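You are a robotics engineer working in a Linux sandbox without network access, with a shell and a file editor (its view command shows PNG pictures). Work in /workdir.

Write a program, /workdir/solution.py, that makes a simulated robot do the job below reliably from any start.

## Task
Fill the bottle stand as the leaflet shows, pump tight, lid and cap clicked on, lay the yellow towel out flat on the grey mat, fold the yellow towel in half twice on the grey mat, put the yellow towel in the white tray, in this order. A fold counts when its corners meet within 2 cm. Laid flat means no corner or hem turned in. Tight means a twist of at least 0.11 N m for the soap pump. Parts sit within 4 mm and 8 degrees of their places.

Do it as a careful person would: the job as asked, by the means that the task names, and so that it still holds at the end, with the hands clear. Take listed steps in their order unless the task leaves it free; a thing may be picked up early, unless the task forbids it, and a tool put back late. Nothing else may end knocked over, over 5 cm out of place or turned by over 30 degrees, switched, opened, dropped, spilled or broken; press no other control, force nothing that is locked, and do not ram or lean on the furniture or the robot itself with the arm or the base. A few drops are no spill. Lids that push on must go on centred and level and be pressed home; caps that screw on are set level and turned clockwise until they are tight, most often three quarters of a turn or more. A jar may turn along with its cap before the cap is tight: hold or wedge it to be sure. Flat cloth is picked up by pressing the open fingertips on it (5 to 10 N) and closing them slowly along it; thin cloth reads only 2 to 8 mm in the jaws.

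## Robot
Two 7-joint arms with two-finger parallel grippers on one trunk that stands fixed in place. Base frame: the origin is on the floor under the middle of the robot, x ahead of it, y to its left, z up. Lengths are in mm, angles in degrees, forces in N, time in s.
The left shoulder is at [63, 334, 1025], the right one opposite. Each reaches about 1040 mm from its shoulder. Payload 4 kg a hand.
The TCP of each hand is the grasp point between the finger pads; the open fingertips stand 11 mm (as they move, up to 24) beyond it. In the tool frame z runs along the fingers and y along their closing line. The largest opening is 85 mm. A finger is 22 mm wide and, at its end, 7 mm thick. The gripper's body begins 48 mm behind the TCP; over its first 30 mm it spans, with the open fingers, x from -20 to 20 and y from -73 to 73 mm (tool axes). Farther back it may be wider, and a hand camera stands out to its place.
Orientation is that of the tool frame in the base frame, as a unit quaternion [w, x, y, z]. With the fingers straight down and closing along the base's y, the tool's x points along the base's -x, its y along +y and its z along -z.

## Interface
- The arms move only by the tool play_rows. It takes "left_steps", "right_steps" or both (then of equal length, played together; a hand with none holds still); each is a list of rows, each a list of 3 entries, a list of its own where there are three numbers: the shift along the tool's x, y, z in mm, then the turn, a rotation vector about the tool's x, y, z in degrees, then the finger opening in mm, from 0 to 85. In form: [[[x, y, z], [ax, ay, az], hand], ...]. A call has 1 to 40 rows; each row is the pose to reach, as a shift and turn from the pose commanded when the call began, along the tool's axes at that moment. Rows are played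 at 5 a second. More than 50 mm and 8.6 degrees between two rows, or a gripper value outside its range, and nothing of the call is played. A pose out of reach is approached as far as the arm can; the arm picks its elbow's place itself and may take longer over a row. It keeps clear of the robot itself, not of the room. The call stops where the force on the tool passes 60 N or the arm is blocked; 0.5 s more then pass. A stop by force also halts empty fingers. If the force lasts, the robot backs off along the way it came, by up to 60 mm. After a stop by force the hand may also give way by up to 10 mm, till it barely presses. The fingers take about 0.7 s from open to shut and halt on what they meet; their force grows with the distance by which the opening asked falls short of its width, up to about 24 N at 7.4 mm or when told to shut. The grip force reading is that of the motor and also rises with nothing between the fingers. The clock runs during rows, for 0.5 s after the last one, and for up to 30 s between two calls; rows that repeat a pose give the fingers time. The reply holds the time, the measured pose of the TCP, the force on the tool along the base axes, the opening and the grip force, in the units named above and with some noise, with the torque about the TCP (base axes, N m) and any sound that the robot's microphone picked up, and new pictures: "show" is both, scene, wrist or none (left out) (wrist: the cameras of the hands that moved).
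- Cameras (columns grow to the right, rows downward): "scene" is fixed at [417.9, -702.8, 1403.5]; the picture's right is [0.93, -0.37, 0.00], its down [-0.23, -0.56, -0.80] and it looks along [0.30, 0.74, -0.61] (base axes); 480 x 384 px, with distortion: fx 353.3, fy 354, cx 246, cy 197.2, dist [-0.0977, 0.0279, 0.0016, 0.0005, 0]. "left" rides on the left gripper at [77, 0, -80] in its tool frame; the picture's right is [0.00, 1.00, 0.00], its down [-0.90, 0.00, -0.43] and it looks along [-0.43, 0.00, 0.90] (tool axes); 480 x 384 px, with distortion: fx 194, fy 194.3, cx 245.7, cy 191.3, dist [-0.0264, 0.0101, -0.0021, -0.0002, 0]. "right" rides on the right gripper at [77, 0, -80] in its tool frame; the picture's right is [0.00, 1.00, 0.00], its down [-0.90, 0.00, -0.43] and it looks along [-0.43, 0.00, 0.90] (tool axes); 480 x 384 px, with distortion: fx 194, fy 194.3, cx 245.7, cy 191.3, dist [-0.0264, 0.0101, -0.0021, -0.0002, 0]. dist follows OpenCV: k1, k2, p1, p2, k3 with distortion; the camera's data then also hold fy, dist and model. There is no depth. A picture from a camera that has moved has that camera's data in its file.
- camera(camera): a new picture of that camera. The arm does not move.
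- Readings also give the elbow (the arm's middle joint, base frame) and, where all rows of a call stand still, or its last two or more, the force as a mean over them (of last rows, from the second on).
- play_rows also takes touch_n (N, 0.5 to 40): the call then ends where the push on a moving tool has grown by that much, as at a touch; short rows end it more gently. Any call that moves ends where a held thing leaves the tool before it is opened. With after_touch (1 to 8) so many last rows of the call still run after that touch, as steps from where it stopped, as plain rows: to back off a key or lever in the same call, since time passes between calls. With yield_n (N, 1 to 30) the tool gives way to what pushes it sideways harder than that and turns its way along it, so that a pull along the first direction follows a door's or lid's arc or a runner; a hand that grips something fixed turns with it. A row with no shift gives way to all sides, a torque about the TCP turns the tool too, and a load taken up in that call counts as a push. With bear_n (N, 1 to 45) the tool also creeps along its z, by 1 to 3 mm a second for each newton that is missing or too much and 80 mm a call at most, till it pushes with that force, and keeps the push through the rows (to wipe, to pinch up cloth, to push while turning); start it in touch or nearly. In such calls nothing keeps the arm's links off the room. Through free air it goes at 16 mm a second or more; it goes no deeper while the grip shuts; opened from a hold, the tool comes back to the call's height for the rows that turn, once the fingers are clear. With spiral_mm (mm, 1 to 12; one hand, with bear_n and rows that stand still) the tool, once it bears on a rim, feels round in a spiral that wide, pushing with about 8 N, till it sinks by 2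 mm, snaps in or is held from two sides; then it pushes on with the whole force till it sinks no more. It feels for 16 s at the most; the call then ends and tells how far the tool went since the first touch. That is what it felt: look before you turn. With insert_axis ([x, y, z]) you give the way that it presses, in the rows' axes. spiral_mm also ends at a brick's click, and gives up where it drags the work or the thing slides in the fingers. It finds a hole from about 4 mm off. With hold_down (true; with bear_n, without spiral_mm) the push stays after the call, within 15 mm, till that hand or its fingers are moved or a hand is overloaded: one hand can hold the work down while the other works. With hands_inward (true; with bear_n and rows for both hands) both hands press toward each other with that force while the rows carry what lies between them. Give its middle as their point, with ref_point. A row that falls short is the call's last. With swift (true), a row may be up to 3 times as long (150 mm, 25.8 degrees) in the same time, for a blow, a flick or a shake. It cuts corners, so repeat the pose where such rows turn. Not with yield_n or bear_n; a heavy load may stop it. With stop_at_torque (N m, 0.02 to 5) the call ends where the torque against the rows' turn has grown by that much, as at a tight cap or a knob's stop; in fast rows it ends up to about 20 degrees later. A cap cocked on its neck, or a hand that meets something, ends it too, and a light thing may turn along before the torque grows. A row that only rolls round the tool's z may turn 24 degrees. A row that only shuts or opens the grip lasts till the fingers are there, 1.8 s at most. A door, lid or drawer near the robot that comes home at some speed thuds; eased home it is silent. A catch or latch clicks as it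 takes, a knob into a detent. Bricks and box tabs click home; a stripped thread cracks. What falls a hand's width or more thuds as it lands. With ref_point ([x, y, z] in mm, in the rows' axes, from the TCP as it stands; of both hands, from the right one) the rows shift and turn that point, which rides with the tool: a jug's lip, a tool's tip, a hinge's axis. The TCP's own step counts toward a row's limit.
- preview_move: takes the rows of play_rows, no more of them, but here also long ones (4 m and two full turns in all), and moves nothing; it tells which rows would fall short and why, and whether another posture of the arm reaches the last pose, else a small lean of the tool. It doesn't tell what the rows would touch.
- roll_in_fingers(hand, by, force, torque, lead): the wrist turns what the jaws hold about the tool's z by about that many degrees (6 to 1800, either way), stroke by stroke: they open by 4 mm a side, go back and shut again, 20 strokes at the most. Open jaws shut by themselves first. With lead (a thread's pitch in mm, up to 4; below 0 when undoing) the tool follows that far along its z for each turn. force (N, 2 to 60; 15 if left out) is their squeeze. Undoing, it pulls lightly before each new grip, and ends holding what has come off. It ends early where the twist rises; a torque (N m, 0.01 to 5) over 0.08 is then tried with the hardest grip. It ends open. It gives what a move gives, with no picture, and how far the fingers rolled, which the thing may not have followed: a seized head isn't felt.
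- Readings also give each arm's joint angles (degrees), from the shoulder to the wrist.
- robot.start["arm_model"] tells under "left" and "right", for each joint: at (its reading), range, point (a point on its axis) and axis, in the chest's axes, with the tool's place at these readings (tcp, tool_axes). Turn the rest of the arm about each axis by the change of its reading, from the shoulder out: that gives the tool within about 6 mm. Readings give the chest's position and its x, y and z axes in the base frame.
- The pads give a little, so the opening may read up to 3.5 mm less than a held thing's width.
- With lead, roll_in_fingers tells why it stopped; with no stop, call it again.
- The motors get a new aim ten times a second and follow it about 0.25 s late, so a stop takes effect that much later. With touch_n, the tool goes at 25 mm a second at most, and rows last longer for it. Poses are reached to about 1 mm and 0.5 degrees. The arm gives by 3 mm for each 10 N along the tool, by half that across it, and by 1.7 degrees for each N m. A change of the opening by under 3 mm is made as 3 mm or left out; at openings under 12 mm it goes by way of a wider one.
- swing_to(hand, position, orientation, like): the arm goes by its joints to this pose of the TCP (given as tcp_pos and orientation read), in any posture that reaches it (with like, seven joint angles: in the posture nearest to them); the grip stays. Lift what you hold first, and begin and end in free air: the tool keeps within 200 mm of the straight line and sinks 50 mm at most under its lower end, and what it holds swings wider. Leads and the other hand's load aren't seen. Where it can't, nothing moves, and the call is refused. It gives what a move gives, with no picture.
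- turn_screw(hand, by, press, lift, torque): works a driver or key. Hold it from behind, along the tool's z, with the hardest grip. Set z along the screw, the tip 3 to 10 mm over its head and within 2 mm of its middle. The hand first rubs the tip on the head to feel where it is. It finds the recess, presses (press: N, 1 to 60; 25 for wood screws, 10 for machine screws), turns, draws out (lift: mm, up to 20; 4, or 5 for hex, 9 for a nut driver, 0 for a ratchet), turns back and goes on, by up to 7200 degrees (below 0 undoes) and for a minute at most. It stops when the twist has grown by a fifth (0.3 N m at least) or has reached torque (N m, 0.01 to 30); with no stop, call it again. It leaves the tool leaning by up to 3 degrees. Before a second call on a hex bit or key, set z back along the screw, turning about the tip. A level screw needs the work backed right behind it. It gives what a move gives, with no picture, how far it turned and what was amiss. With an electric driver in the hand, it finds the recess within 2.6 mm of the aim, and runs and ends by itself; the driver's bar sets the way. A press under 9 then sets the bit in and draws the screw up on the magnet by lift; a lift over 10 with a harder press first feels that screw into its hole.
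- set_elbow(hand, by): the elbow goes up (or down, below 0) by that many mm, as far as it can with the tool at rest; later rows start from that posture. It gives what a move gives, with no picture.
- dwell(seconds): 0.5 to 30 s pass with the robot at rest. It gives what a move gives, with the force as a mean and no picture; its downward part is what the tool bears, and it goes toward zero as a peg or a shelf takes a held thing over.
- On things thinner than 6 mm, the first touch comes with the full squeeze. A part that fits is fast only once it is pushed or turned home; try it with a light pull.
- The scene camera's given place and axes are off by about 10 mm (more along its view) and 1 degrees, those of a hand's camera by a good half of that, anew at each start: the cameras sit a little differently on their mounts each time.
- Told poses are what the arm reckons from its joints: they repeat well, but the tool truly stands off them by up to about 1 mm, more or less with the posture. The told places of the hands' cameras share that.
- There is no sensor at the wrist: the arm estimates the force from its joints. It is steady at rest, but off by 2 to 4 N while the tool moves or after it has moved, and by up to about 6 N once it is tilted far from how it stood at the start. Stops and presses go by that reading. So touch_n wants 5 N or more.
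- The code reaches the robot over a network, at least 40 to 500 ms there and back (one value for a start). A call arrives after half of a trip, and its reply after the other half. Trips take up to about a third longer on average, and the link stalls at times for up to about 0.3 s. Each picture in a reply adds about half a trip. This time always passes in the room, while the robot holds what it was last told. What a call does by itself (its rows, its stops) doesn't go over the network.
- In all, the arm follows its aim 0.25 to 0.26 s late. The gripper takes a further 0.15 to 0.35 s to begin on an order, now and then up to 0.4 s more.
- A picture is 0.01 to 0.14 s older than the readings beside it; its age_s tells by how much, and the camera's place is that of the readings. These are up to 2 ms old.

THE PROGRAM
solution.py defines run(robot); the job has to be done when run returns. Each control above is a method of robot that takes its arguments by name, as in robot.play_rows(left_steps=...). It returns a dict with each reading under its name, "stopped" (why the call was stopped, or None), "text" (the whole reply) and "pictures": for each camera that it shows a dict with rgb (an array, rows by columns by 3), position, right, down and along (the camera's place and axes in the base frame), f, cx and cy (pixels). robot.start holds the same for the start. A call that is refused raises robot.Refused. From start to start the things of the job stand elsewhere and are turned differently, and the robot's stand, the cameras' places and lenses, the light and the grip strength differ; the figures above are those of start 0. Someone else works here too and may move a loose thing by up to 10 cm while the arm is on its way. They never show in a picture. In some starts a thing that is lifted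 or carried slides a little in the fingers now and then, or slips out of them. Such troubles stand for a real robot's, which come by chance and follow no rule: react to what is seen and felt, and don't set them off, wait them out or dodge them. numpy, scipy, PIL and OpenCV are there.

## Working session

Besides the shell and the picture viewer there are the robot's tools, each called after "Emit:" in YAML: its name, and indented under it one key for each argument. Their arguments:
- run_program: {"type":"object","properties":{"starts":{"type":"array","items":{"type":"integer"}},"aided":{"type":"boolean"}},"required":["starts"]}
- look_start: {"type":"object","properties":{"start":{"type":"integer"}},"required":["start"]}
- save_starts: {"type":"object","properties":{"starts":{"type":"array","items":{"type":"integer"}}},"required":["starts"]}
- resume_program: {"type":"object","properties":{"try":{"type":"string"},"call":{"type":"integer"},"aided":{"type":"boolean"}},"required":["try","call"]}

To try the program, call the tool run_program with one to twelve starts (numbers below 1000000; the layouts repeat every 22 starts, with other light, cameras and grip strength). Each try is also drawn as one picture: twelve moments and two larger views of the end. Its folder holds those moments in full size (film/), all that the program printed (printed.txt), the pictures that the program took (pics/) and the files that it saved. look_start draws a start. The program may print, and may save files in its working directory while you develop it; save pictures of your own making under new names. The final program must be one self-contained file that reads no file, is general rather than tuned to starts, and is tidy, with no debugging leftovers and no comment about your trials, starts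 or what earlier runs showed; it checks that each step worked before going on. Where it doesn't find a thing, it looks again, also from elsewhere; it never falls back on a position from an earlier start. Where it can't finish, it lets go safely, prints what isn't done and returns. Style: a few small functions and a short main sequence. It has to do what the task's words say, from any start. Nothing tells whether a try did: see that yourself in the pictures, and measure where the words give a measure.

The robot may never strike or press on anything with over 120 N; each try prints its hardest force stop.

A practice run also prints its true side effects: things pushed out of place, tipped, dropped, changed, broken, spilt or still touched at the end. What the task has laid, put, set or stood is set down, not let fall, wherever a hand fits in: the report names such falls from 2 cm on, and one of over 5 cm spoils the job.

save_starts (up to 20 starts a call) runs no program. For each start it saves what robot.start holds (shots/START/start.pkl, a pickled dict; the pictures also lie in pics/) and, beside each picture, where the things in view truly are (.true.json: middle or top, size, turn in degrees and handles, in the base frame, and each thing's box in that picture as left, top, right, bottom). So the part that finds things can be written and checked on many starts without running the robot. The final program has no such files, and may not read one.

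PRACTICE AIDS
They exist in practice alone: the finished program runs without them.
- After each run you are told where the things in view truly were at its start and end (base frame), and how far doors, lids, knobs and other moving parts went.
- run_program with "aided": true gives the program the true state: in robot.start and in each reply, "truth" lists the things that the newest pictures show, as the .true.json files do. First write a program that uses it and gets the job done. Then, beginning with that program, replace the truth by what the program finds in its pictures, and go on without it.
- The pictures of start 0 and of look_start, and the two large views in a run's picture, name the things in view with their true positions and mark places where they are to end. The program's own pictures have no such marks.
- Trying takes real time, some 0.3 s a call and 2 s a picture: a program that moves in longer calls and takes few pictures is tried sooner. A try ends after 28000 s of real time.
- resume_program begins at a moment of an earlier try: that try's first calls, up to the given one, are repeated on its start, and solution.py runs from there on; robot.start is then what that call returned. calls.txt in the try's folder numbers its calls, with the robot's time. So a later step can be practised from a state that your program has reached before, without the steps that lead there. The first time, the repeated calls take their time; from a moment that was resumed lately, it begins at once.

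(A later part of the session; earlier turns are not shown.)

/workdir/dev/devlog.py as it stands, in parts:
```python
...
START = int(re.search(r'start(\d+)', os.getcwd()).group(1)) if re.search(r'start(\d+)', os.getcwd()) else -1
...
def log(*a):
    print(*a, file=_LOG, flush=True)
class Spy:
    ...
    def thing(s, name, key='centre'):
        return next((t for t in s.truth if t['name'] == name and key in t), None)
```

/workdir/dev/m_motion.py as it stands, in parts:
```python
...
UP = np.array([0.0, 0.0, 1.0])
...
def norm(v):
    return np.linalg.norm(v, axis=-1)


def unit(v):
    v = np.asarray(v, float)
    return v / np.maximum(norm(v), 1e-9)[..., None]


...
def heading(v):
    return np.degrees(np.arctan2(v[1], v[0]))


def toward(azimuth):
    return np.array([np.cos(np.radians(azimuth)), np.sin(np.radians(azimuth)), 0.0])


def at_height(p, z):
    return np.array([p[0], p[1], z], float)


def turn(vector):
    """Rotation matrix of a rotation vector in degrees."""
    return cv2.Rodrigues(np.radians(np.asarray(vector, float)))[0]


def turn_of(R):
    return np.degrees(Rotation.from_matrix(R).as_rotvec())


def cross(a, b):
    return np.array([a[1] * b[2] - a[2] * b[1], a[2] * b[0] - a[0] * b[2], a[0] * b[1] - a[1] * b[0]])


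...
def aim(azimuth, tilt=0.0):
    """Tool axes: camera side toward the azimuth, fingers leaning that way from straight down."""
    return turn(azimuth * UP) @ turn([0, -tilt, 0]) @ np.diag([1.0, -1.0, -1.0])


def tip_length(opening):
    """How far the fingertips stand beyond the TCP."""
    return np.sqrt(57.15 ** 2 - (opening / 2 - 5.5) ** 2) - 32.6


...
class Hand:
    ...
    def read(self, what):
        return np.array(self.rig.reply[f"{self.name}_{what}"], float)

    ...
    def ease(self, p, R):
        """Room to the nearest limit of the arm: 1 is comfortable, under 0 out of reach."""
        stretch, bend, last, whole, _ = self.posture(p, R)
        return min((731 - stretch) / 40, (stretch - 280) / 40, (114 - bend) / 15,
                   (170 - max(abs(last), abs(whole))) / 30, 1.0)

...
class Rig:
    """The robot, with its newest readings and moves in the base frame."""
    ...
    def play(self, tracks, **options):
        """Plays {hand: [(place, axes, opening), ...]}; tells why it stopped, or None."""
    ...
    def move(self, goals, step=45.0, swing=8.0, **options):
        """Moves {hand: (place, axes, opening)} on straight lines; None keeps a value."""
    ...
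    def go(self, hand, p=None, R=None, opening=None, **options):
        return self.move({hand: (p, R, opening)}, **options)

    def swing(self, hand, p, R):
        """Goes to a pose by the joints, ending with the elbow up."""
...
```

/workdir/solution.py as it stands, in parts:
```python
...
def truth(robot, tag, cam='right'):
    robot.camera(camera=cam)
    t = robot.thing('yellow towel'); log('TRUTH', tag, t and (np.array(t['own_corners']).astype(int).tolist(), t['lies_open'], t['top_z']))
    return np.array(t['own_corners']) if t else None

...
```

```bash
cd /workdir; for s in 0 3 9 13 15 19 20 10; do echo "== $s"; grep -v '^#' runs/010_start$s/log.txt | cut -c1-170; done
```

```text
== 0
PINCH {'right': 4.0}
TRUTH dragged ([[559, -56, 747], [850, -56, 747], [828, 255, 747], [537, 246, 747]], 0.96, 755.0)
pair 2 1 267.77716401301745
PINCH {'left': 4.0, 'right': 4.7}
TRUTH dragged ([[797, -74, 753], [603, -61, 753], [601, 240, 756], [810, 244, 749]], 0.83, 764.0)
pair 3 0 268
PINCH {'left': 4.3, 'right': 3.2}
TRUTH dragged ([[609, -56, 772], [822, -65, 747], [793, 224, 747], [597, 245, 768]], 0.83, 772.0)
pair 3 0 257.2656634932033
PINCH {'left': 3.6, 'right': 4.7}
PINCH {'left': 4.3, 'right': 0.0}
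TRUTH f1 held ([[663, -69, 749], [784, 7, 747], [615, 222, 759], [663, 240, 747]], 0.47, 772.0)
TRUTH fold1 ([[667, -70, 749], [785, 9, 747], [598, 236, 776], [644, 232, 747]], 0.48, 785.0)
F1 [[-46.0, 4.0, 29.0], [118.0, 79.0, -2.0]]
no ease right [703.8 236.8 753. ] 101.65186129868276 -0.8661376066670414
PINCH {'right': 0.0}
TRUTH f2 held ([[667, -70, 749], [785, 9, 747], [598, 236, 776], [644, 232, 747]], 0.48, 785.0)
TRUTH fold2 ([[667, -70, 749], [785, 9, 747], [598, 236, 776], [644, 232, 747]], 0.48, 785.0)
F2 [[-6.0, -172.0, -6.0], [112.0, -93.0, -8.0], [-76.0, 134.0, 21.0], [-30.0, 130.0, -8.0]]
no ease right [698.9 241.  755. ] 111.65186129868276 -1.9418673167613947
PINCH {'right': 0.0}
TRUTH lifted ([[667, -70, 749], [785, 9, 747], [598, 236, 776], [644, 232, 747]], 0.48, 785.0)
== 3
PINCH {'right': 3.8}
TRUTH dragged ([[554, -61, 747], [845, -63, 747], [829, 247, 747], [539, 246, 747]], 0.97, 753.0)
pair 2 1 266.4126286090822
PINCH {'left': 3.5, 'right': 4.5}
TRUTH dragged ([[792, -84, 753], [603, -57, 753], [610, 239, 759], [825, 233, 749]], 0.83, 762.0)
pair 3 0 268
PINCH {'left': 3.8, 'right': 0.0}
TRUTH dragged ([[802, -71, 751], [619, -57, 753], [620, 246, 757], [832, 237, 747]], 0.84, 762.0)
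pair 3 0 265.4834405909305
PINCH {'left': 3.8, 'right': 3.8}
PINCH {'left': 3.5, 'right': 3.8}
TRUTH f1 held ([[608, -56, 766], [668, -31, 772], [633, 224, 755], [609, 248, 774]], 0.41, 786.0)
TRUTH fold1 ([[608, -54, 766], [675, -45, 765], [634, 225, 757], [606, 247, 777]], 0.41, 777.0)
F1 [[-28.0, 22.0, 20.0], [-67.0, -9.0, 1.0]]
PINCH {'right': 7.7}
TRUTH f2 held ([[601, -58, 769], [671, -67, 762], [681, 18, 787], [730, 101, 756]], 0.23, 801.0)
TRUTH fold2 ([[582, -57, 768], [648, -66, 762], [688, -1, 769], [716, 101, 752]], 0.26, 802.0)
F2 [[-76.0, -51.0, 5.0], [-10.0, -60.0, -1.0], [30.0, 5.0, 6.0], [58.0, 107.0, -11.0]]
PINCH {'right': 14.0}
TRUTH lifted ([[622, -62, 785], [689, -61, 908], [682, 13, 937], [741, 86, 903]], 0.15, 978.0)
== 9
PINCH {'right': 4.4}
TRUTH dragged ([[605, -60, 747], [803, -81, 747], [823, 226, 750], [534, 232, 748]], 0.8, 781.0)
pair 2 1 263.66540266984845
PINCH {'left': 4.4, 'right': 5.9}
TRUTH dragged ([[806, -71, 748], [622, -51, 753], [614, 248, 755], [821, 246, 748]], 0.83, 762.0)
pair 3 0 268
PINCH {'left': 4.4, 'right': 3.0}
TRUTH dragged ([[606, -61, 763], [827, -61, 747], [786, 233, 747], [589, 241, 772]], 0.84, 773.0)
pair 3 0 258.61196275097916
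PINCH {'left': 4.4, 'right': 6.7}
PINCH {'left': 4.8, 'right': 0.0}
TRUTH f1 held ([[665, -69, 747], [800, 36, 747], [632, 220, 763], [670, 240, 747]], 0.49, 780.0)
TRUTH fold1 ([[666, -50, 747], [795, 63, 747], [616, 305, 746], [655, 262, 747]], 0.53, 780.0)
F1 [[-39.0, 43.0, -1.0], [129.0, 113.0, 0.0]]
no ease right [718.4 282.3 753. ] 98.92993244367933 -1.3626650494038473
PINCH {'right': 0.0}
TRUTH f2 held ([[666, -50, 747], [795, 63, 747], [616, 305, 746], [655, 262, 747]], 0.53, 780.0)
TRUTH fold2 ([[666, -50, 747], [795, 63, 747], [616, 305, 746], [655, 262, 747]], 0.53, 780.0)
F2 [[-17.0, -195.0, 0.0], [112.0, -82.0, 0.0], [-67.0, 160.0, -1.0], [-28.0, 117.0, 0.0]]
PINCH {'right': 0.0}
TRUTH lifted ([[666, -50, 747], [795, 63, 747], [616, 305, 746], [655, 262, 747]], 0.53, 780.0)
== 13
PINCH {'right': 4.3}
TRUTH dragged ([[569, -67, 747], [856, -57, 747], [829, 252, 750], [538, 239, 749]], 0.96, 753.0)
pair 3 0 263.5727556205198
PINCH {'left': 4.3, 'right': 5.1}
TRUTH dragged ([[547, -57, 749], [839, -72, 747], [843, 246, 747], [554, 248, 751]], 0.98, 756.0)
PINCH {'left': 4.1, 'right': 4.9}
TRUTH f1 held ([[550, -59, 747], [594, -38, 776], [589, 223, 764], [552, 250, 748]], 0.43, 789.0)
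TRUTH fold1 ([[544, -50, 747], [590, -56, 760], [601, 246, 765], [553, 246, 750]], 0.43, 769.0)
F1 [[48.0, 0.0, 15.0], [46.0, -6.0, 13.0]]
PINCH {'right': 8.9}
TRUTH f2 held ([[554, -82, 747], [597, -79, 759], [617, -10, 785], [639, 32, 774]], 0.18, 804.0)
TRUTH fold2 ([[532, -92, 747], [576, -88, 763], [617, -40, 793], [621, 19, 775]], 0.19, 801.0)
F2 [[-54.0, -42.0, -22.0], [-10.0, -38.0, -6.0], [30.0, 10.0, 24.0], [34.0, 69.0, 6.0]]
PINCH {'right': 0.0}
TRUTH lifted ([[532, -92, 747], [576, -89, 763], [617, -40, 794], [621, 19, 775]], 0.19, 801.0)
== 15
PINCH {'right': 6.4}
TRUTH dragged ([[516, 14, 747], [722, -44, 755], [835, 184, 752], [547, 250, 747]], 0.68, 780.0)
pair 2 3 251.50803711574412
PINCH {'left': 4.0, 'right': 5.6}
TRUTH dragged ([[812, -81, 747], [842, 216, 747], [581, 243, 747], [507, -23, 743]], 0.9, 770.0)
pair 1 0 254.51130631853795
PINCH {'left': 6.8, 'right': 4.0}
TRUTH dragged ([[603, -44, 753], [608, 243, 757], [834, 240, 747], [824, -59, 749]], 0.83, 760.0)
pair 2 3 255.17386249470388
PINCH {'left': 4.0, 'right': 2.8}
PINCH {'left': 0.0, 'right': 0.0}
TRUTH f1 held ([[771, -68, 747], [769, 220, 747], [608, 229, 763], [617, -62, 755]], 0.74, 765.0)
TRUTH fold1 ([[771, -68, 747], [769, 220, 747], [608, 229, 763], [617, -62, 755]], 0.74, 765.0)
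F1 [[-161.0, 9.0, 16.0], [-154.0, 6.0, 8.0]]
PINCH {'right': 4.8}
TRUTH f2 held ([[769, -79, 748], [776, -13, 772], [766, 85, 758], [613, -61, 755]], 0.4, 787.0)
TRUTH fold2 ([[769, -79, 747], [794, -22, 806], [768, 78, 758], [613, -62, 755]], 0.4, 811.0)
F2 [[33.0, -58.0, -20.0], [58.0, -1.0, 40.0], [32.0, 99.0, -8.0], [-123.0, -41.0, -12.0]]
no ease right [808.7 100.2 755. ] 91.08838992113053 -1.0902755928878065
PINCH {'right': 0.0}
TRUTH lifted ([[769, -79, 747], [795, -22, 806], [768, 78, 758], [613, -62, 755]], 0.4, 810.0)
== 19
PINCH {'right': 3.5}
TRUTH dragged ([[568, -58, 747], [859, -48, 747], [826, 260, 747], [551, 238, 747]], 0.95, 769.0)
pair 3 0 252.48777377827912
PINCH {'left': 5.9, 'right': 3.8}
TRUTH dragged ([[550, -53, 752], [843, -55, 747], [826, 263, 747], [547, 245, 749]], 0.96, 763.0)
PINCH {'left': 3.5, 'right': 5.2}
TRUTH f1 held ([[539, -52, 750], [595, -35, 770], [585, 223, 762], [540, 251, 750]], 0.43, 783.0)
TRUTH fold1 ([[535, -50, 749], [593, -57, 760], [592, 244, 759], [532, 240, 750]], 0.44, 769.0)
F1 [[60.0, 4.0, 9.0], [58.0, -7.0, 11.0]]
PINCH {'right': 7.3}
TRUTH f2 held ([[540, -58, 750], [582, -65, 767], [612, -1, 795], [663, 42, 785]], 0.19, 804.0)
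TRUTH fold2 ([[535, -55, 748], [573, -63, 769], [611, -11, 799], [663, 46, 782]], 0.19, 812.0)
F2 [[-60.0, -34.0, -26.0], [-22.0, -42.0, -6.0], [16.0, 10.0, 24.0], [68.0, 67.0, 8.0]]
PINCH {'right': 17.1}
TRUTH lifted ([[629, 11, 747], [605, -16, 747], [597, -17, 991], [653, 57, 956]], 0.11, 991.0)
== 20
PINCH {'right': 4.1}
TRUTH dragged ([[564, -59, 747], [854, -53, 747], [828, 256, 752], [539, 245, 749]], 0.96, 756.0)
pair 3 0 261.03278512317326
PINCH {'left': 4.8, 'right': 4.4}
TRUTH dragged ([[545, -58, 750], [840, -64, 747], [832, 253, 752], [545, 246, 753]], 0.98, 755.0)
PINCH {'left': 4.1, 'right': 4.4}
TRUTH f1 held ([[538, -54, 749], [587, -39, 775], [583, 222, 767], [541, 249, 753]], 0.44, 788.0)
TRUTH fold1 ([[535, -48, 749], [586, -57, 765], [588, 245, 772], [538, 244, 751]], 0.44, 772.0)
F1 [[50.0, 1.0, 21.0], [51.0, -9.0, 16.0]]
PINCH {'right': 11.5}
TRUTH f2 held ([[542, -65, 749], [593, -67, 767], [650, 8, 795], [660, 39, 777]], 0.18, 806.0)
TRUTH fold2 ([[525, -57, 749], [575, -64, 766], [638, -5, 794], [652, 37, 777]], 0.19, 812.0)
F2 [[-72.0, -35.0, -22.0], [-22.0, -42.0, -6.0], [40.0, 17.0, 22.0], [54.0, 59.0, 6.0]]
PINCH {'right': 0.0}
TRUTH lifted ([[525, -57, 749], [575, -64, 766], [638, -5, 794], [652, 37, 777]], 0.19, 812.0)
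== 10
PINCH {'right': 2.9}
TRUTH dragged ([[551, -81, 747], [839, -82, 747], [829, 225, 751], [540, 231, 748]], 0.97, 753.0)
pair 3 0 268
PINCH {'left': 4.0, 'right': 3.5}
TRUTH dragged ([[549, -59, 750], [844, -76, 747], [845, 242, 751], [556, 241, 753]], 0.98, 754.0)
PINCH {'left': 3.3, 'right': 4.4}
TRUTH f1 held ([[538, -61, 747], [591, -37, 775], [594, 219, 768], [568, 245, 757]], 0.46, 787.0)
TRUTH fold1 ([[536, -58, 750], [510, -50, 750], [549, 244, 763], [567, 247, 753]], 0.52, 763.0)
F1 [[-18.0, -3.0, 10.0], [-26.0, 8.0, 0.0]]
PINCH {'right': 9.7}
TRUTH f2 held ([[538, -63, 748], [511, -58, 753], [575, 10, 768], [581, 7, 772]], 0.22, 806.0)
TRUTH fold2 ([[538, -64, 749], [511, -58, 750], [531, 0, 777], [559, 6, 782]], 0.22, 816.0)
F2 [[3.0, -35.0, -16.0], [-24.0, -29.0, -14.0], [-4.0, 29.0, 12.0], [24.0, 35.0, 18.0]]
PINCH {'right': 5.3}
TRUTH lifted ([[607, 57, 773], [591, 57, 769], [568, 76, 880], [591, 57, 912]], 0.14, 954.0)
```

```bash
cd /workdir; cat tools/vm.py; ls runs/010_start13/v runs/010_start0/v runs/010_start10/v; python3 tools/vm.py viz/a.png 4 1 runs/010_start13/v/*.pkl
```

```text
import sys,cv2,numpy as np,pickle,glob
# usage: vm.py out cols scale files(.pkl)...
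out,cols,sc=sys.argv[1],int(sys.argv[2]),float(sys.argv[3]); ims=[]
for f in sys.argv[4:]:
    if f.endswith('.pkl'): im=np.ascontiguousarray(pickle.load(open(f,'rb'))['pic']['rgb'][...,::-1])
    else: im=cv2.imread(f)
    im=cv2.resize(im,None,fx=sc,fy=sc,interpolation=cv2.INTER_CUBIC if sc>1 else cv2.INTER_AREA)
    p=f.split('/'); cv2.putText(im,(p[1].split('start')[-1]+':' if p[0]=='runs' else '')+p[-1][:-4],(3,12),0,0.45,(0,255,255),1)
    ims.append(im)
H=max(i.shape[0] for i in ims); W=max(i.shape[1] for i in ims)
ims=[cv2.copyMakeBorder(i,0,H-i.shape[0],0,W-i.shape[1],0) for i in ims]
while len(ims)%cols: ims.append(np.zeros_like(ims[0]))
cv2.imwrite(out,np.vstack([np.hstack(ims[r:r+cols]) for r in range(0,len(ims),cols)]))
runs/010_start0/v:
011_right.pkl
021_right.pkl
031_right.pkl
046_left.pkl
050_right.pkl
056_right.pkl
060_right.pkl
062_right.pkl
068_scene.pkl
070_left.pkl

runs/010_start10/v:
011_right.pkl
023_right.pkl
030_left.pkl
034_right.pkl
040_right.pkl
044_right.pkl
046_right.pkl
052_scene.pkl
054_left.pkl

runs/010_start13/v:
011_right.pkl
023_right.pkl
030_left.pkl
034_right.pkl
040_right.pkl
044_right.pkl
046_right.pkl
052_scene.pkl
054_left.pkl
```

View /workdir/viz/a.png

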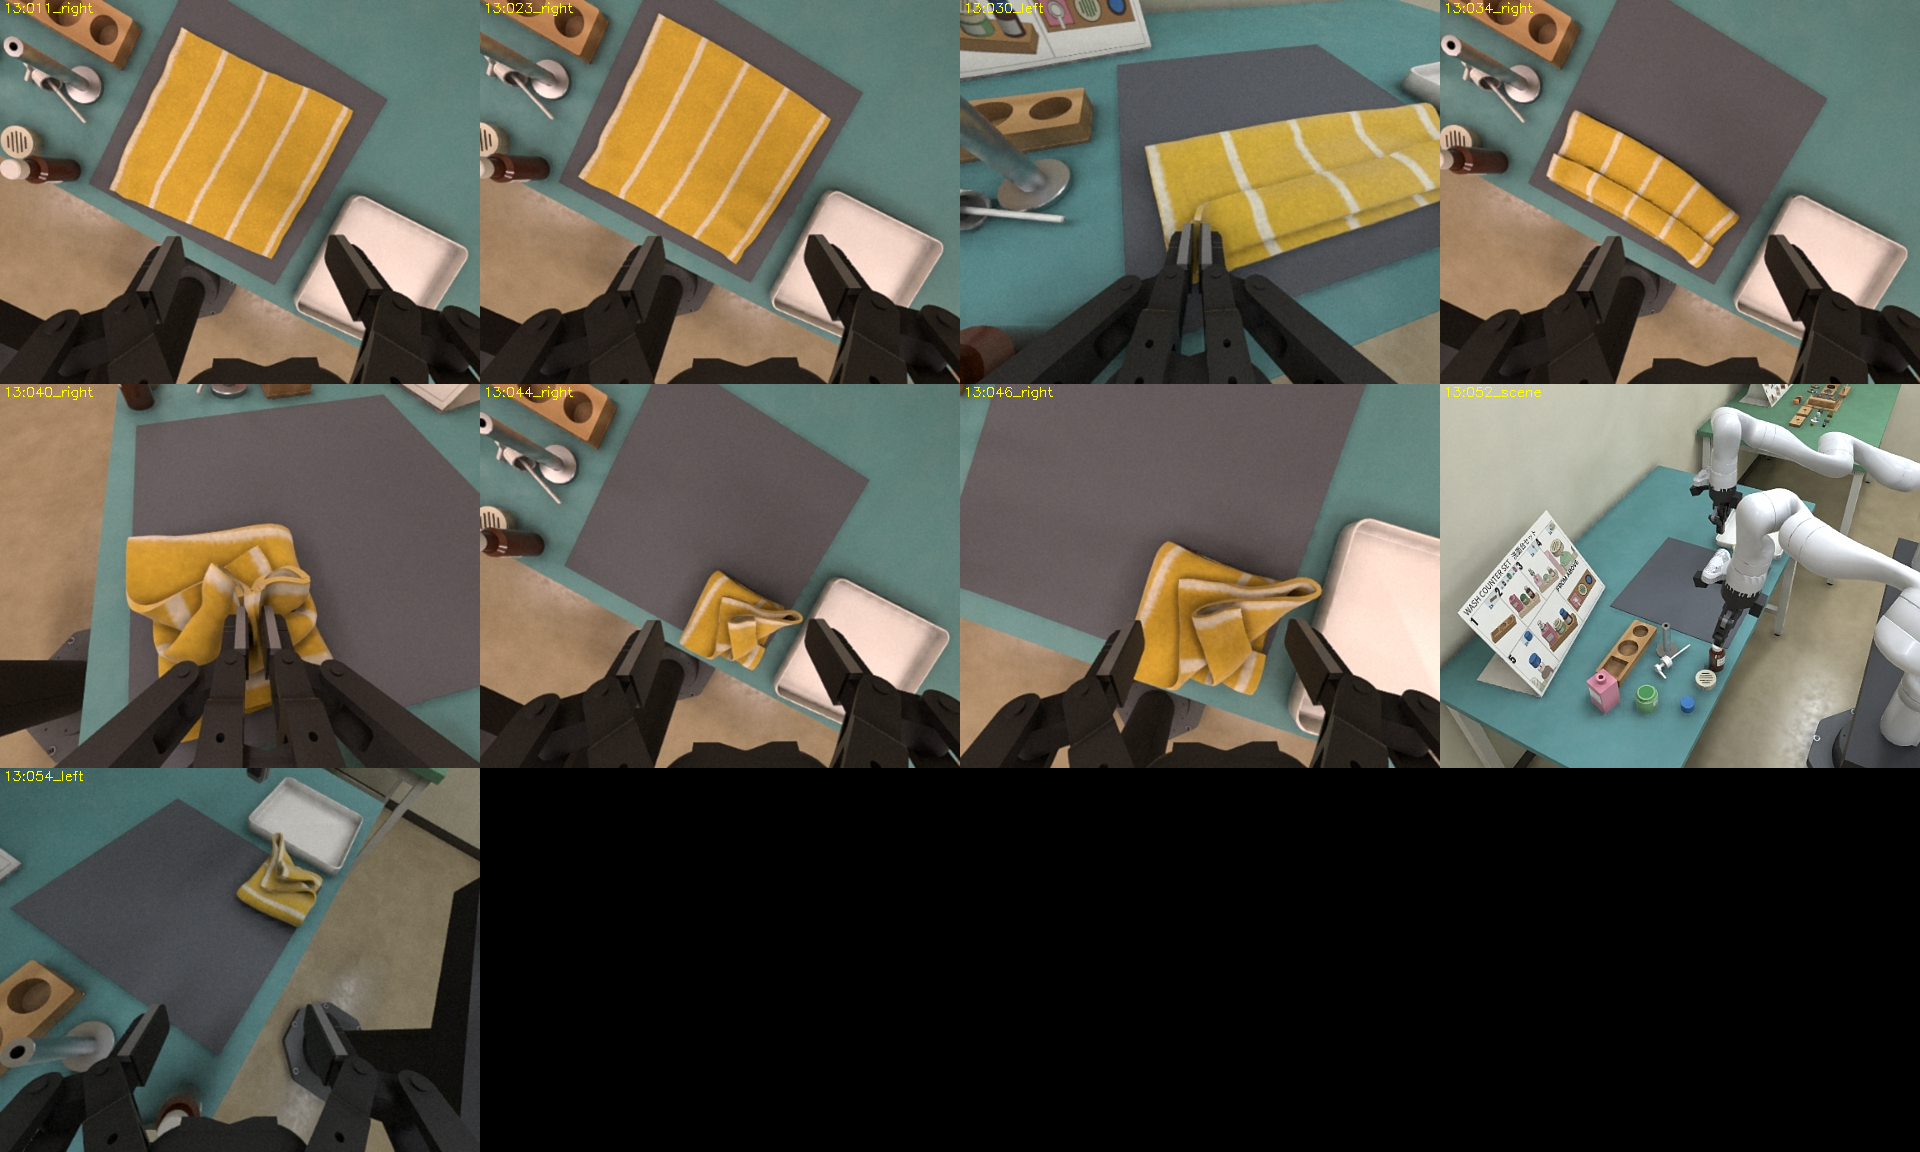

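```bash
cd /workdir; python3 tools/vm.py viz/a.png 3 1.2 runs/010_start10/v/0{30,34,40,46,54}*.pkl runs/010_start0/v/021_right.pkl; grep '^#' runs/010_start10/log.txt | sed -n '24,44p' | cut -c1-230
```

```text
#24 t=63.5 rt=250 play_rows {'swift': True} | l n=6 p=[822.0, 224.6, 805.5] w=44.4 gf=0.1 F=[-0.9, 0.0, -0.9] Tz=-0.06 q=[0, 65, -18, 48, 18, 50, -1] | r n=6 p=[821.5, -57.3, 807.4] w=44.9 gf=0.0 F=[0.0, 0.9, -0.4] Tz=0.34 q=[24, 
#25 t=65.6 rt=256 play_rows {} | l n=3 p=[822.3, 218.1, 773.0] w=44.4 gf=0.1 F=[-0.3, -2.2, 0.4] Tz=0.1 q=[1, 67, -18, 50, 18, 46, -1] | r n=3 p=[822.1, -57.7, 771.3] w=44.9 gf=0.9 F=[1.2, 1.1, 0.6] Tz=0.14 q=[24, 73, 13, 32, -11,
#26 t=69.7 rt=277 play_rows {'bear_n': 8, 'insert_axis': [-0.34, -0.0, 0.94]} | l n=5 p=[824.9, 218.2, 772.7] w=3.3 gf=35.3 F=[-2.3, -0.9, 8.1] Tz=0.14 q=[1, 67, -18, 50, 18, 44, -1] 
#27 t=72.1 rt=292 play_rows {'bear_n': 8, 'insert_axis': [-0.34, -0.0, 0.94]} | r n=5 p=[822.5, -51.2, 771.2] w=4.4 gf=35.1 F=[-1.6, 6.1, 7.8] Tz=0.19 q=[24, 73, 12, 33, -11, 55, -2] 
#28 t=72.9 rt=299 play_rows {} | l n=1 p=[821.7, 214.2, 780.1] w=3.3 gf=34.7 F=[-2.2, -5.4, -1.1] Tz=0.01 q=[1, 66, -18, 50, 18, 46, -1] | r n=1 p=[821.0, -54.0, 776.5] w=4.4 gf=34.8 F=[0.0, 4.8, -0.3] Tz=0.12 q=[24, 73, 12, 32, -
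#29 t=76.6 rt=322 play_rows {} | l n=14 p=[563.3, 224.9, 780.3] w=3.3 gf=34.7 F=[0.0, 0.2, 0.3] Tz=-0.18 q=[10, 62, 2, 141, 6, -83, 1] | r n=14 p=[558.8, -43.8, 780.1] w=4.4 gf=34.8 F=[0.1, 1.4, 2.3] Tz=0.2 q=[53, 59, 14, 128, -23
#30 t=None rt=324 camera {'camera': 'left'} 
#31 t=78.9 rt=335 play_rows {} | l n=1 p=[563.7, 224.8, 779.9] w=44.9 gf=0.1 F=[-0.8, -0.1, 0.3] Tz=-0.03 q=[10, 62, 2, 141, 6, -83, 1] | r n=1 p=[558.1, -43.9, 777.1] w=44.4 gf=0.1 F=[-0.8, 1.7, 0.4] Tz=0.0 q=[53, 59, 14, 128, -2
#32 t=80.8 rt=344 play_rows {} | l n=4 p=[543.1, 230.4, 792.8] w=44.9 gf=0.0 F=[-0.7, 0.2, 0.6] Tz=-0.05 q=[-18, 69, -34, 145, -2, -85, 37] | r n=4 p=[524.5, -53.0, 797.5] w=44.4 gf=0.1 F=[-0.1, 1.4, -0.1] Tz=-0.08 q=[55, 56, 13, 
#33 t=86.1 rt=361 play_rows {'swift': True} | l n=4 p=[480.1, 430.5, 1000.0] w=84.7 gf=0.1 F=[-1.1, 1.0, 0.4] Tz=-0.09 q=[-62, 60, -110, 100, -116, -94, 135] | r n=4 p=[640.5, 20.3, 979.0] w=84.7 gf=0.1 F=[0.1, 1.5, -0.6] Tz=0.1 q
#34 t=None rt=363 camera {'camera': 'right'} 
#35 t=87.7 rt=365 play_rows {'swift': True} | r n=4 p=[610.4, 213.1, 814.9] w=60.1 gf=0.1 F=[2.0, 0.7, -0.4] Tz=0.12 q=[38, 66, -7, 42, -6, 56, 36] 
#36 t=88.9 rt=367 play_rows {} | r n=3 p=[609.5, 213.0, 777.4] w=60.1 gf=0.1 F=[0.9, 1.1, 0.3] Tz=0.17 q=[38, 68, -8, 44, -6, 52, 37] 
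#37 t=92.7 rt=385 play_rows {'bear_n': 12, 'insert_axis': [-0.34, -0.0, 0.94]} | r n=5 p=[610.6, 216.3, 775.4] w=10.8 gf=33.9 F=[-0.3, 0.3, 12.1] Tz=0.12 q=[38, 68, -8, 44, -6, 51, 37] 
#38 t=93.5 rt=391 play_rows {} | r n=1 p=[609.1, 214.2, 779.5] w=9.7 gf=28.1 F=[1.2, 0.7, 1.9] Tz=0.15 q=[38, 68, -7, 43, -5, 52, 36] 
#39 t=97.4 rt=409 play_rows {} | r n=16 p=[577.3, -45.3, 792.7] w=9.2 gf=27.8 F=[0.3, 0.3, 2.1] Tz=0.29 q=[-25, 68, -53, 104, -7, 6, 85] 
#40 t=None rt=410 camera {'camera': 'right'} 
#41 t=98.9 rt=418 play_rows {} | r n=1 p=[577.2, -46.0, 792.0] w=44.0 gf=0.0 F=[0.6, 0.7, 0.9] Tz=0.22 q=[-25, 68, -53, 104, -7, 6, 85] 
#42 t=100.5 rt=424 play_rows {} | r n=4 p=[564.2, -89.7, 890.2] w=44.4 gf=0.1 F=[0.5, 0.3, 0.4] Tz=0.23 q=[-33, 55, -57, 106, -12, 17, 84] 
#43 t=103.6 rt=428 play_rows {'swift': True} | l n=4 p=[480.3, 430.2, 999.9] w=84.7 gf=0.0 F=[-0.7, -0.5, -0.5] Tz=-0.05 q=[-62, 60, -109, 100, -116, -94, 134] | r n=4 p=[640.0, 19.6, 977.7] w=85.1 gf=0.0 F=[-0.2, 0.8, 0.8] Tz=0.0
#44 t=None rt=430 camera {'camera': 'right'} 
```

View /workdir/viz/a.png

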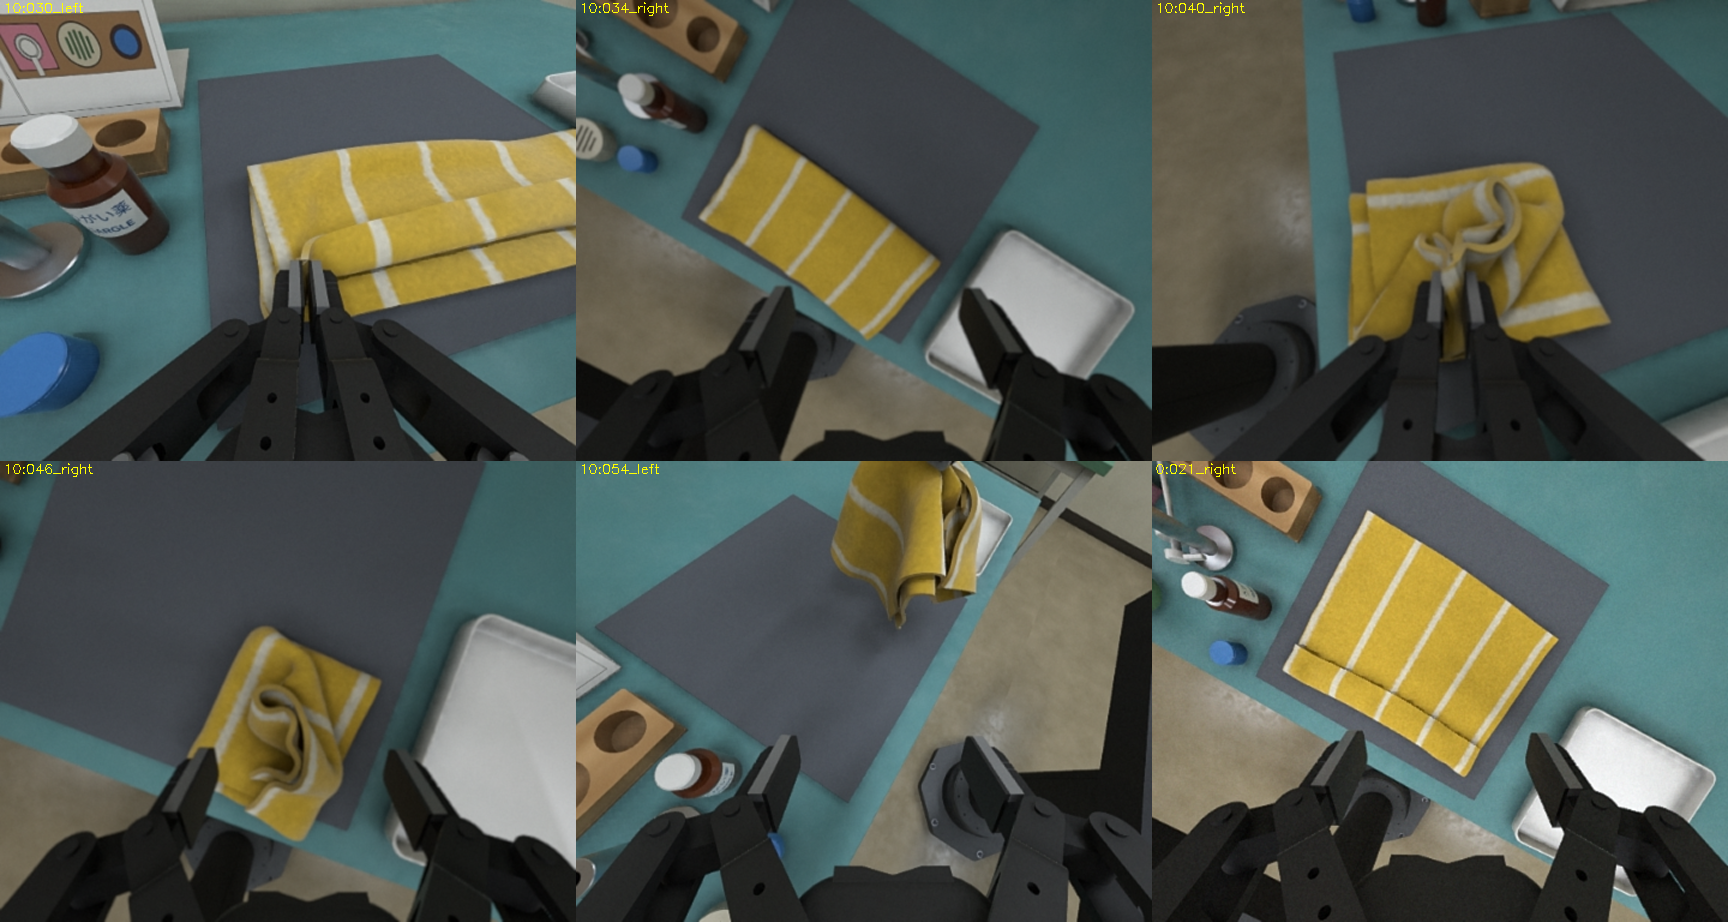

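```bash
cd /workdir
cat > dev/xc.py <<'E'

FAST = dict(step=80, swing=15, swift=True)
def lean(az, tilt): return turn(-tilt * toward(az + 90))
def pinch_pose(point, A, opening=0):
    """TCP for which the middle of the fingertips is over the point and their lowest edge at its height."""
    return point - A[:, 2] * tip_length(opening) + A[:, 0] * 9 * np.clip(A[2, 0] * 8, -1, 1) + UP * abs(A[2, 1]) * (opening / 2 + 7)

def lean_for(hand, point, az, least=0, want=0.3, base=None):
    best = None
    for tilt in range(least, 60, 2):
        A = aim(az, tilt) if base is None else lean(az, tilt) @ base
        e = min(hand.ease(pinch_pose(point + h * UP, A, 30), A) for h in (0, 40))
        if e >= want: return A
        if best is None or e > best[0]: best = e, A
    log('no ease', hand.name, point, az, best[0])
    return best[1]

def pinch(rig, goals, opening=44, force=8, lift=30, hover=3, shift=None):
    rig.move({h: (pinch_pose(p + 40 * UP, A, opening), A, opening) for h, (p, A) in goals.items()}, **FAST)
    rig.move({h: (pinch_pose(p + hover * UP, A, opening), A, opening) for h, (p, A) in goals.items()}, step=15)
    for h in goals:
        if shift is None: rows = [(h.p, h.R, w) for w in [opening] * 3 + [0, 0]]
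        else: rows = [(h.p + shift[h] * f * opening / 2, h.R, opening * (1 - f)) for f in (0, 0, 0, .2, .4, .6, .8, 1, 1, 1)]
        rig.play({h: rows}, bear_n=force, insert_axis=(-UP @ h.R).tolist())
    if lift: rig.move({h: (h.p + lift * UP, None, None) for h in goals}, step=15)
    log('PINCH', {h.name: float(h.read('width')) for h in goals})
    return all(h.read('width') > 1 for h in goals)

def truth(robot, tag, cam='right'):
    robot.camera(camera=cam)
    t = robot.thing('yellow towel'); log('TRUTH', tag, t and (np.array(t['own_corners']).astype(int).tolist(), t['lies_open'], t['top_z']))
    return np.array(t['own_corners']) if t else None

def carry(rig, ways, **kw):
    """ways: hand -> [(point, R)], linear between way points"""
    tr = {h: [] for h in ways}; prev = {h: (h.p, h.R) for h in ways}
    for i in range(len(next(iter(ways.values())))):
        seg = {h: (pinch_pose(np.array(w[i][0], float), w[i][1]), w[i][1]) for h, w in ways.items()}
        n = int(np.ceil(max(max(norm(seg[h][0] - prev[h][0]) / kw.get('step', 30), norm(turn_of(prev[h][1].T @ seg[h][1])) / 8, 1) for h in ways)))
        for h in ways:
            rv = turn_of(prev[h][1].T @ seg[h][1])
            tr[h] += [(prev[h][0] + (seg[h][0] - prev[h][0]) * k / n, prev[h][1] @ turn(rv * k / n), h.opening) for k in range(1, n + 1)]
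        prev = seg
    return rig.play(tr)

def blend(A, B, f): return A @ turn(turn_of(A.T @ B) * f)

def release(rig, hands, opening=44, back=None):
    rig.move({h: (h.p + UP * abs(h.R[2, 1]) * opening / 2, None, opening) for h in hands})
    rig.play({h: [(h.p + d * (-h.R[:, 2] if back is None else back) + e * UP, h.R, opening) for d, e in ((15, 0), (35, 5), (45, 35), (45, 70))] for h in hands})
E
cat > dev/x5.py <<'E'

STARTS = [13, 20, 10, 3, 35, 42, 32, 25, 57, 64, 54, 47]
def run(robot):
    robot = Spy(robot); rig = Rig(robot); L, R = rig.hands
    V = STARTS.index(START)
    park = {L: (np.array([480., 430, 1000]), aim(0, 10)), R: (np.array([480., -330, 1000]), aim(0, 10))}
    for h in (L, R): rig.swing(h, *park[h])
    def look(tag):
        rig.move({R: ([640, 20, 980], aim(30, 20), 85), L: (*park[L], 85)}, **FAST)
        c = truth(robot, tag); return c, np.array(robot.thing('yellow towel')['centre'])
    def flat(v): return unit(at_height(v, 0))
    def inset(c, k, d=33):
        return at_height(c[k] + d * unit(flat(c[k - 1] - c[k]) + flat(c[(k + 1) % 4] - c[k])), 747)
    def name(c):
        far = sorted(np.argsort(c[:, 0])[2:], key=lambda k: -c[k][1]); near = sorted(np.argsort(c[:, 0])[:2], key=lambda k: -c[k][1])
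        return far, near
    tw = robot.thing('yellow towel'); c = np.array(tw['own_corners']); cen = np.array(tw['centre'])
    for d in (42, 60):
        P = at_height(c[3] + unit(at_height(cen - c[3], 0)) * d, 745)
        if pinch(rig, {R: (P, lean_for(R, P, heading(P - R.shoulder)))}, opening=48): break
    carry(rig, {R: [([700, 20, 850], aim(25, 25)), ([580, 190, 790], aim(30, 20)), ([575, 205, 755], aim(30, 20))]})
    release(rig, [R])
    for attempt in range(3):
        c, cen = look('dragged')
        if attempt and robot.thing('yellow towel')['lies_open'] > 0.95: break
        i, j = name(c)[1]
        Pa, Pb = inset(c, i), inset(c, j); W = min(norm(c[i] - c[j]), 312) - 44
        if not pinch(rig, {L: (Pa, aim(-10, 15)), R: (Pb, aim(10, 15))}):
            release(rig, [L, R]); continue
        way = [(740, 960, 30), (870, 1055, 45), (880, 1035, 45), (850, 1005, 45), (580, 760, 25), (565, 750, 25)]
        carry(rig, {h: [([x, 90 + s * W / 2, z], aim(-s * 10, t)) for x, z, t in way] for h, s in ((L, 1), (R, -1))})
        release(rig, [L, R])
    far, near = name(c)
    mode, a1, a2 = [(1, 4, 0), (1, 11, 0), (1, -2, 0), (4, 26, 0), (4, 36, 0), (2, 34, 1), (2, 44, 1), (2, 26, 1), (3, 60, 0), (3, 130, 0), (1, 4, 1), (2, 34, 0)][V]
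    log('MODE', mode, a1, a2)
    arc = lambda apex, end: ((0.1, 0.5 * apex), (0.35, apex), (0.6, apex), (0.88, 0.55 * apex), (1, end))
    goals, ways, shift = {}, {}, {}
    if mode in (1, 4, 2):
        src, dst = (near, far) if mode == 2 else (far, near)
        for n, (h, s) in enumerate(((L, 1), (R, -1))):
            a, b = at_height(c[src[n]], 747), at_height(c[dst[n]], 747); t = flat(b - a); w = flat(c[src[1 - n]] - a)
            if mode == 1:
                P, Q = a + a1 * t + 24 * w, b - (a1 + 22) * t + 18 * w; A = lean_for(h, P, -s * 5, 0, 0.15); B = aim(-s * 5, 42)
            if mode == 4:
                P, Q = a + a1 * unit(t + w), b - 35 * t + 14 * w; A = lean_for(h, P, -s * 45, 0, 0.15); B = aim(-s * 20, 42)
            if mode == 2:
                P, Q = a + (a1 - 22) * t + 16 * w, b - 18 * t + 16 * w; A = aim(-s * 90); B = lean_for(h, Q + 12 * UP, 0, 0, 0.12, A); shift[h] = t
            goals[h] = (P, A); ways[h] = [(P + (Q - P) * f + z * UP, blend(A, B, f)) for f, z in arc(90, 10)]
        pinch(rig, goals, lift=15, shift=shift if mode == 2 and a2 else None)
        carry(rig, ways, step=25); log('Q', [np.round(w[-1][0]).tolist() for w in ways.values()]); truth(robot, 'f1 held', 'left')
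        release(rig, [L, R], opening=24 if mode == 2 or a2 else 44, back=t if mode == 2 or a2 else None)
        pairs = list(zip(src, dst))
    else:
        a, b = at_height((c[far[1]] + c[near[1]]) / 2, 747), at_height((c[far[0]] + c[near[0]]) / 2, 747); t = flat(b - a)
        rig.go(R, *park[R], **FAST)
        P, Q = a + 12 * t, b - 15 * t; A = lean_for(L, P, 0, 0, 0.15); B = lean(-90, 20) @ aim(0, 5)
        pinch(rig, {L: (P, A)}, lift=15, shift={L: t})
        carry(rig, {L: [(P + (Q - P) * f + z * UP, blend(A, B, f)) for f, z in arc(a1, 10)]}, step=25); truth(robot, 'f1 held', 'left')
        release(rig, [L], opening=24, back=t * 0.5)
        pairs = [(far[1], far[0]), (near[1], near[0])]
    c, cen = look('fold1'); log('F1', [np.round(c[a] - c[b]).tolist() for a, b in pairs])
    if mode == 3: return
    # fold 2
    lft, rgt = [at_height((c[a] + c[b]) / 2, 753) for a, b in pairs]
    t = flat(rgt - lft); u = cross(UP, t); u = u * np.sign(u @ (cen - lft))
    along, d_in, side = [70, 45][V % 2], [34, 44, 54][V % 3], [45, 20][V // 2 % 2]
    log('F2MODE', along, d_in, side)
    P, Q = lft + along * u + (d_in - 22) * t, rgt + along * u - 12 * t
    h = L if mode == 2 else R
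    if h is L: rig.go(R, *park[R], **FAST); side = 10
    az = heading(t) + 90
    A = lean_for(h, P, az, 0, 0.15); B = lean_for(h, Q + 25 * UP, az, 0, 0.15, lean(az + 90, side) @ aim(az))
    pinch(rig, {h: (P, A)}, lift=15, hover=5, shift={h: t})
    carry(rig, {h: [(P + (Q - P) * f + z * UP, blend(A, B, f)) for f, z in arc(100, 14)]}, step=25)
    log('Q', Q); truth(robot, 'f2 held', h.name)
    release(rig, [h], opening=28, back=t)
    c, cen = look('fold2'); log('F2', np.round(c - c.mean(0)).tolist())
    rig.go(R, at_height(cen, 870) - 70 * toward(20), aim(20, 25), **FAST); robot.camera(camera='right')
E
cat dev/m_motion.py dev/devlog.py dev/xc.py dev/x5.py > solution.py; python3 -c "import ast;ast.parse(open('solution.py').read())"
```

```text
(no output)
```

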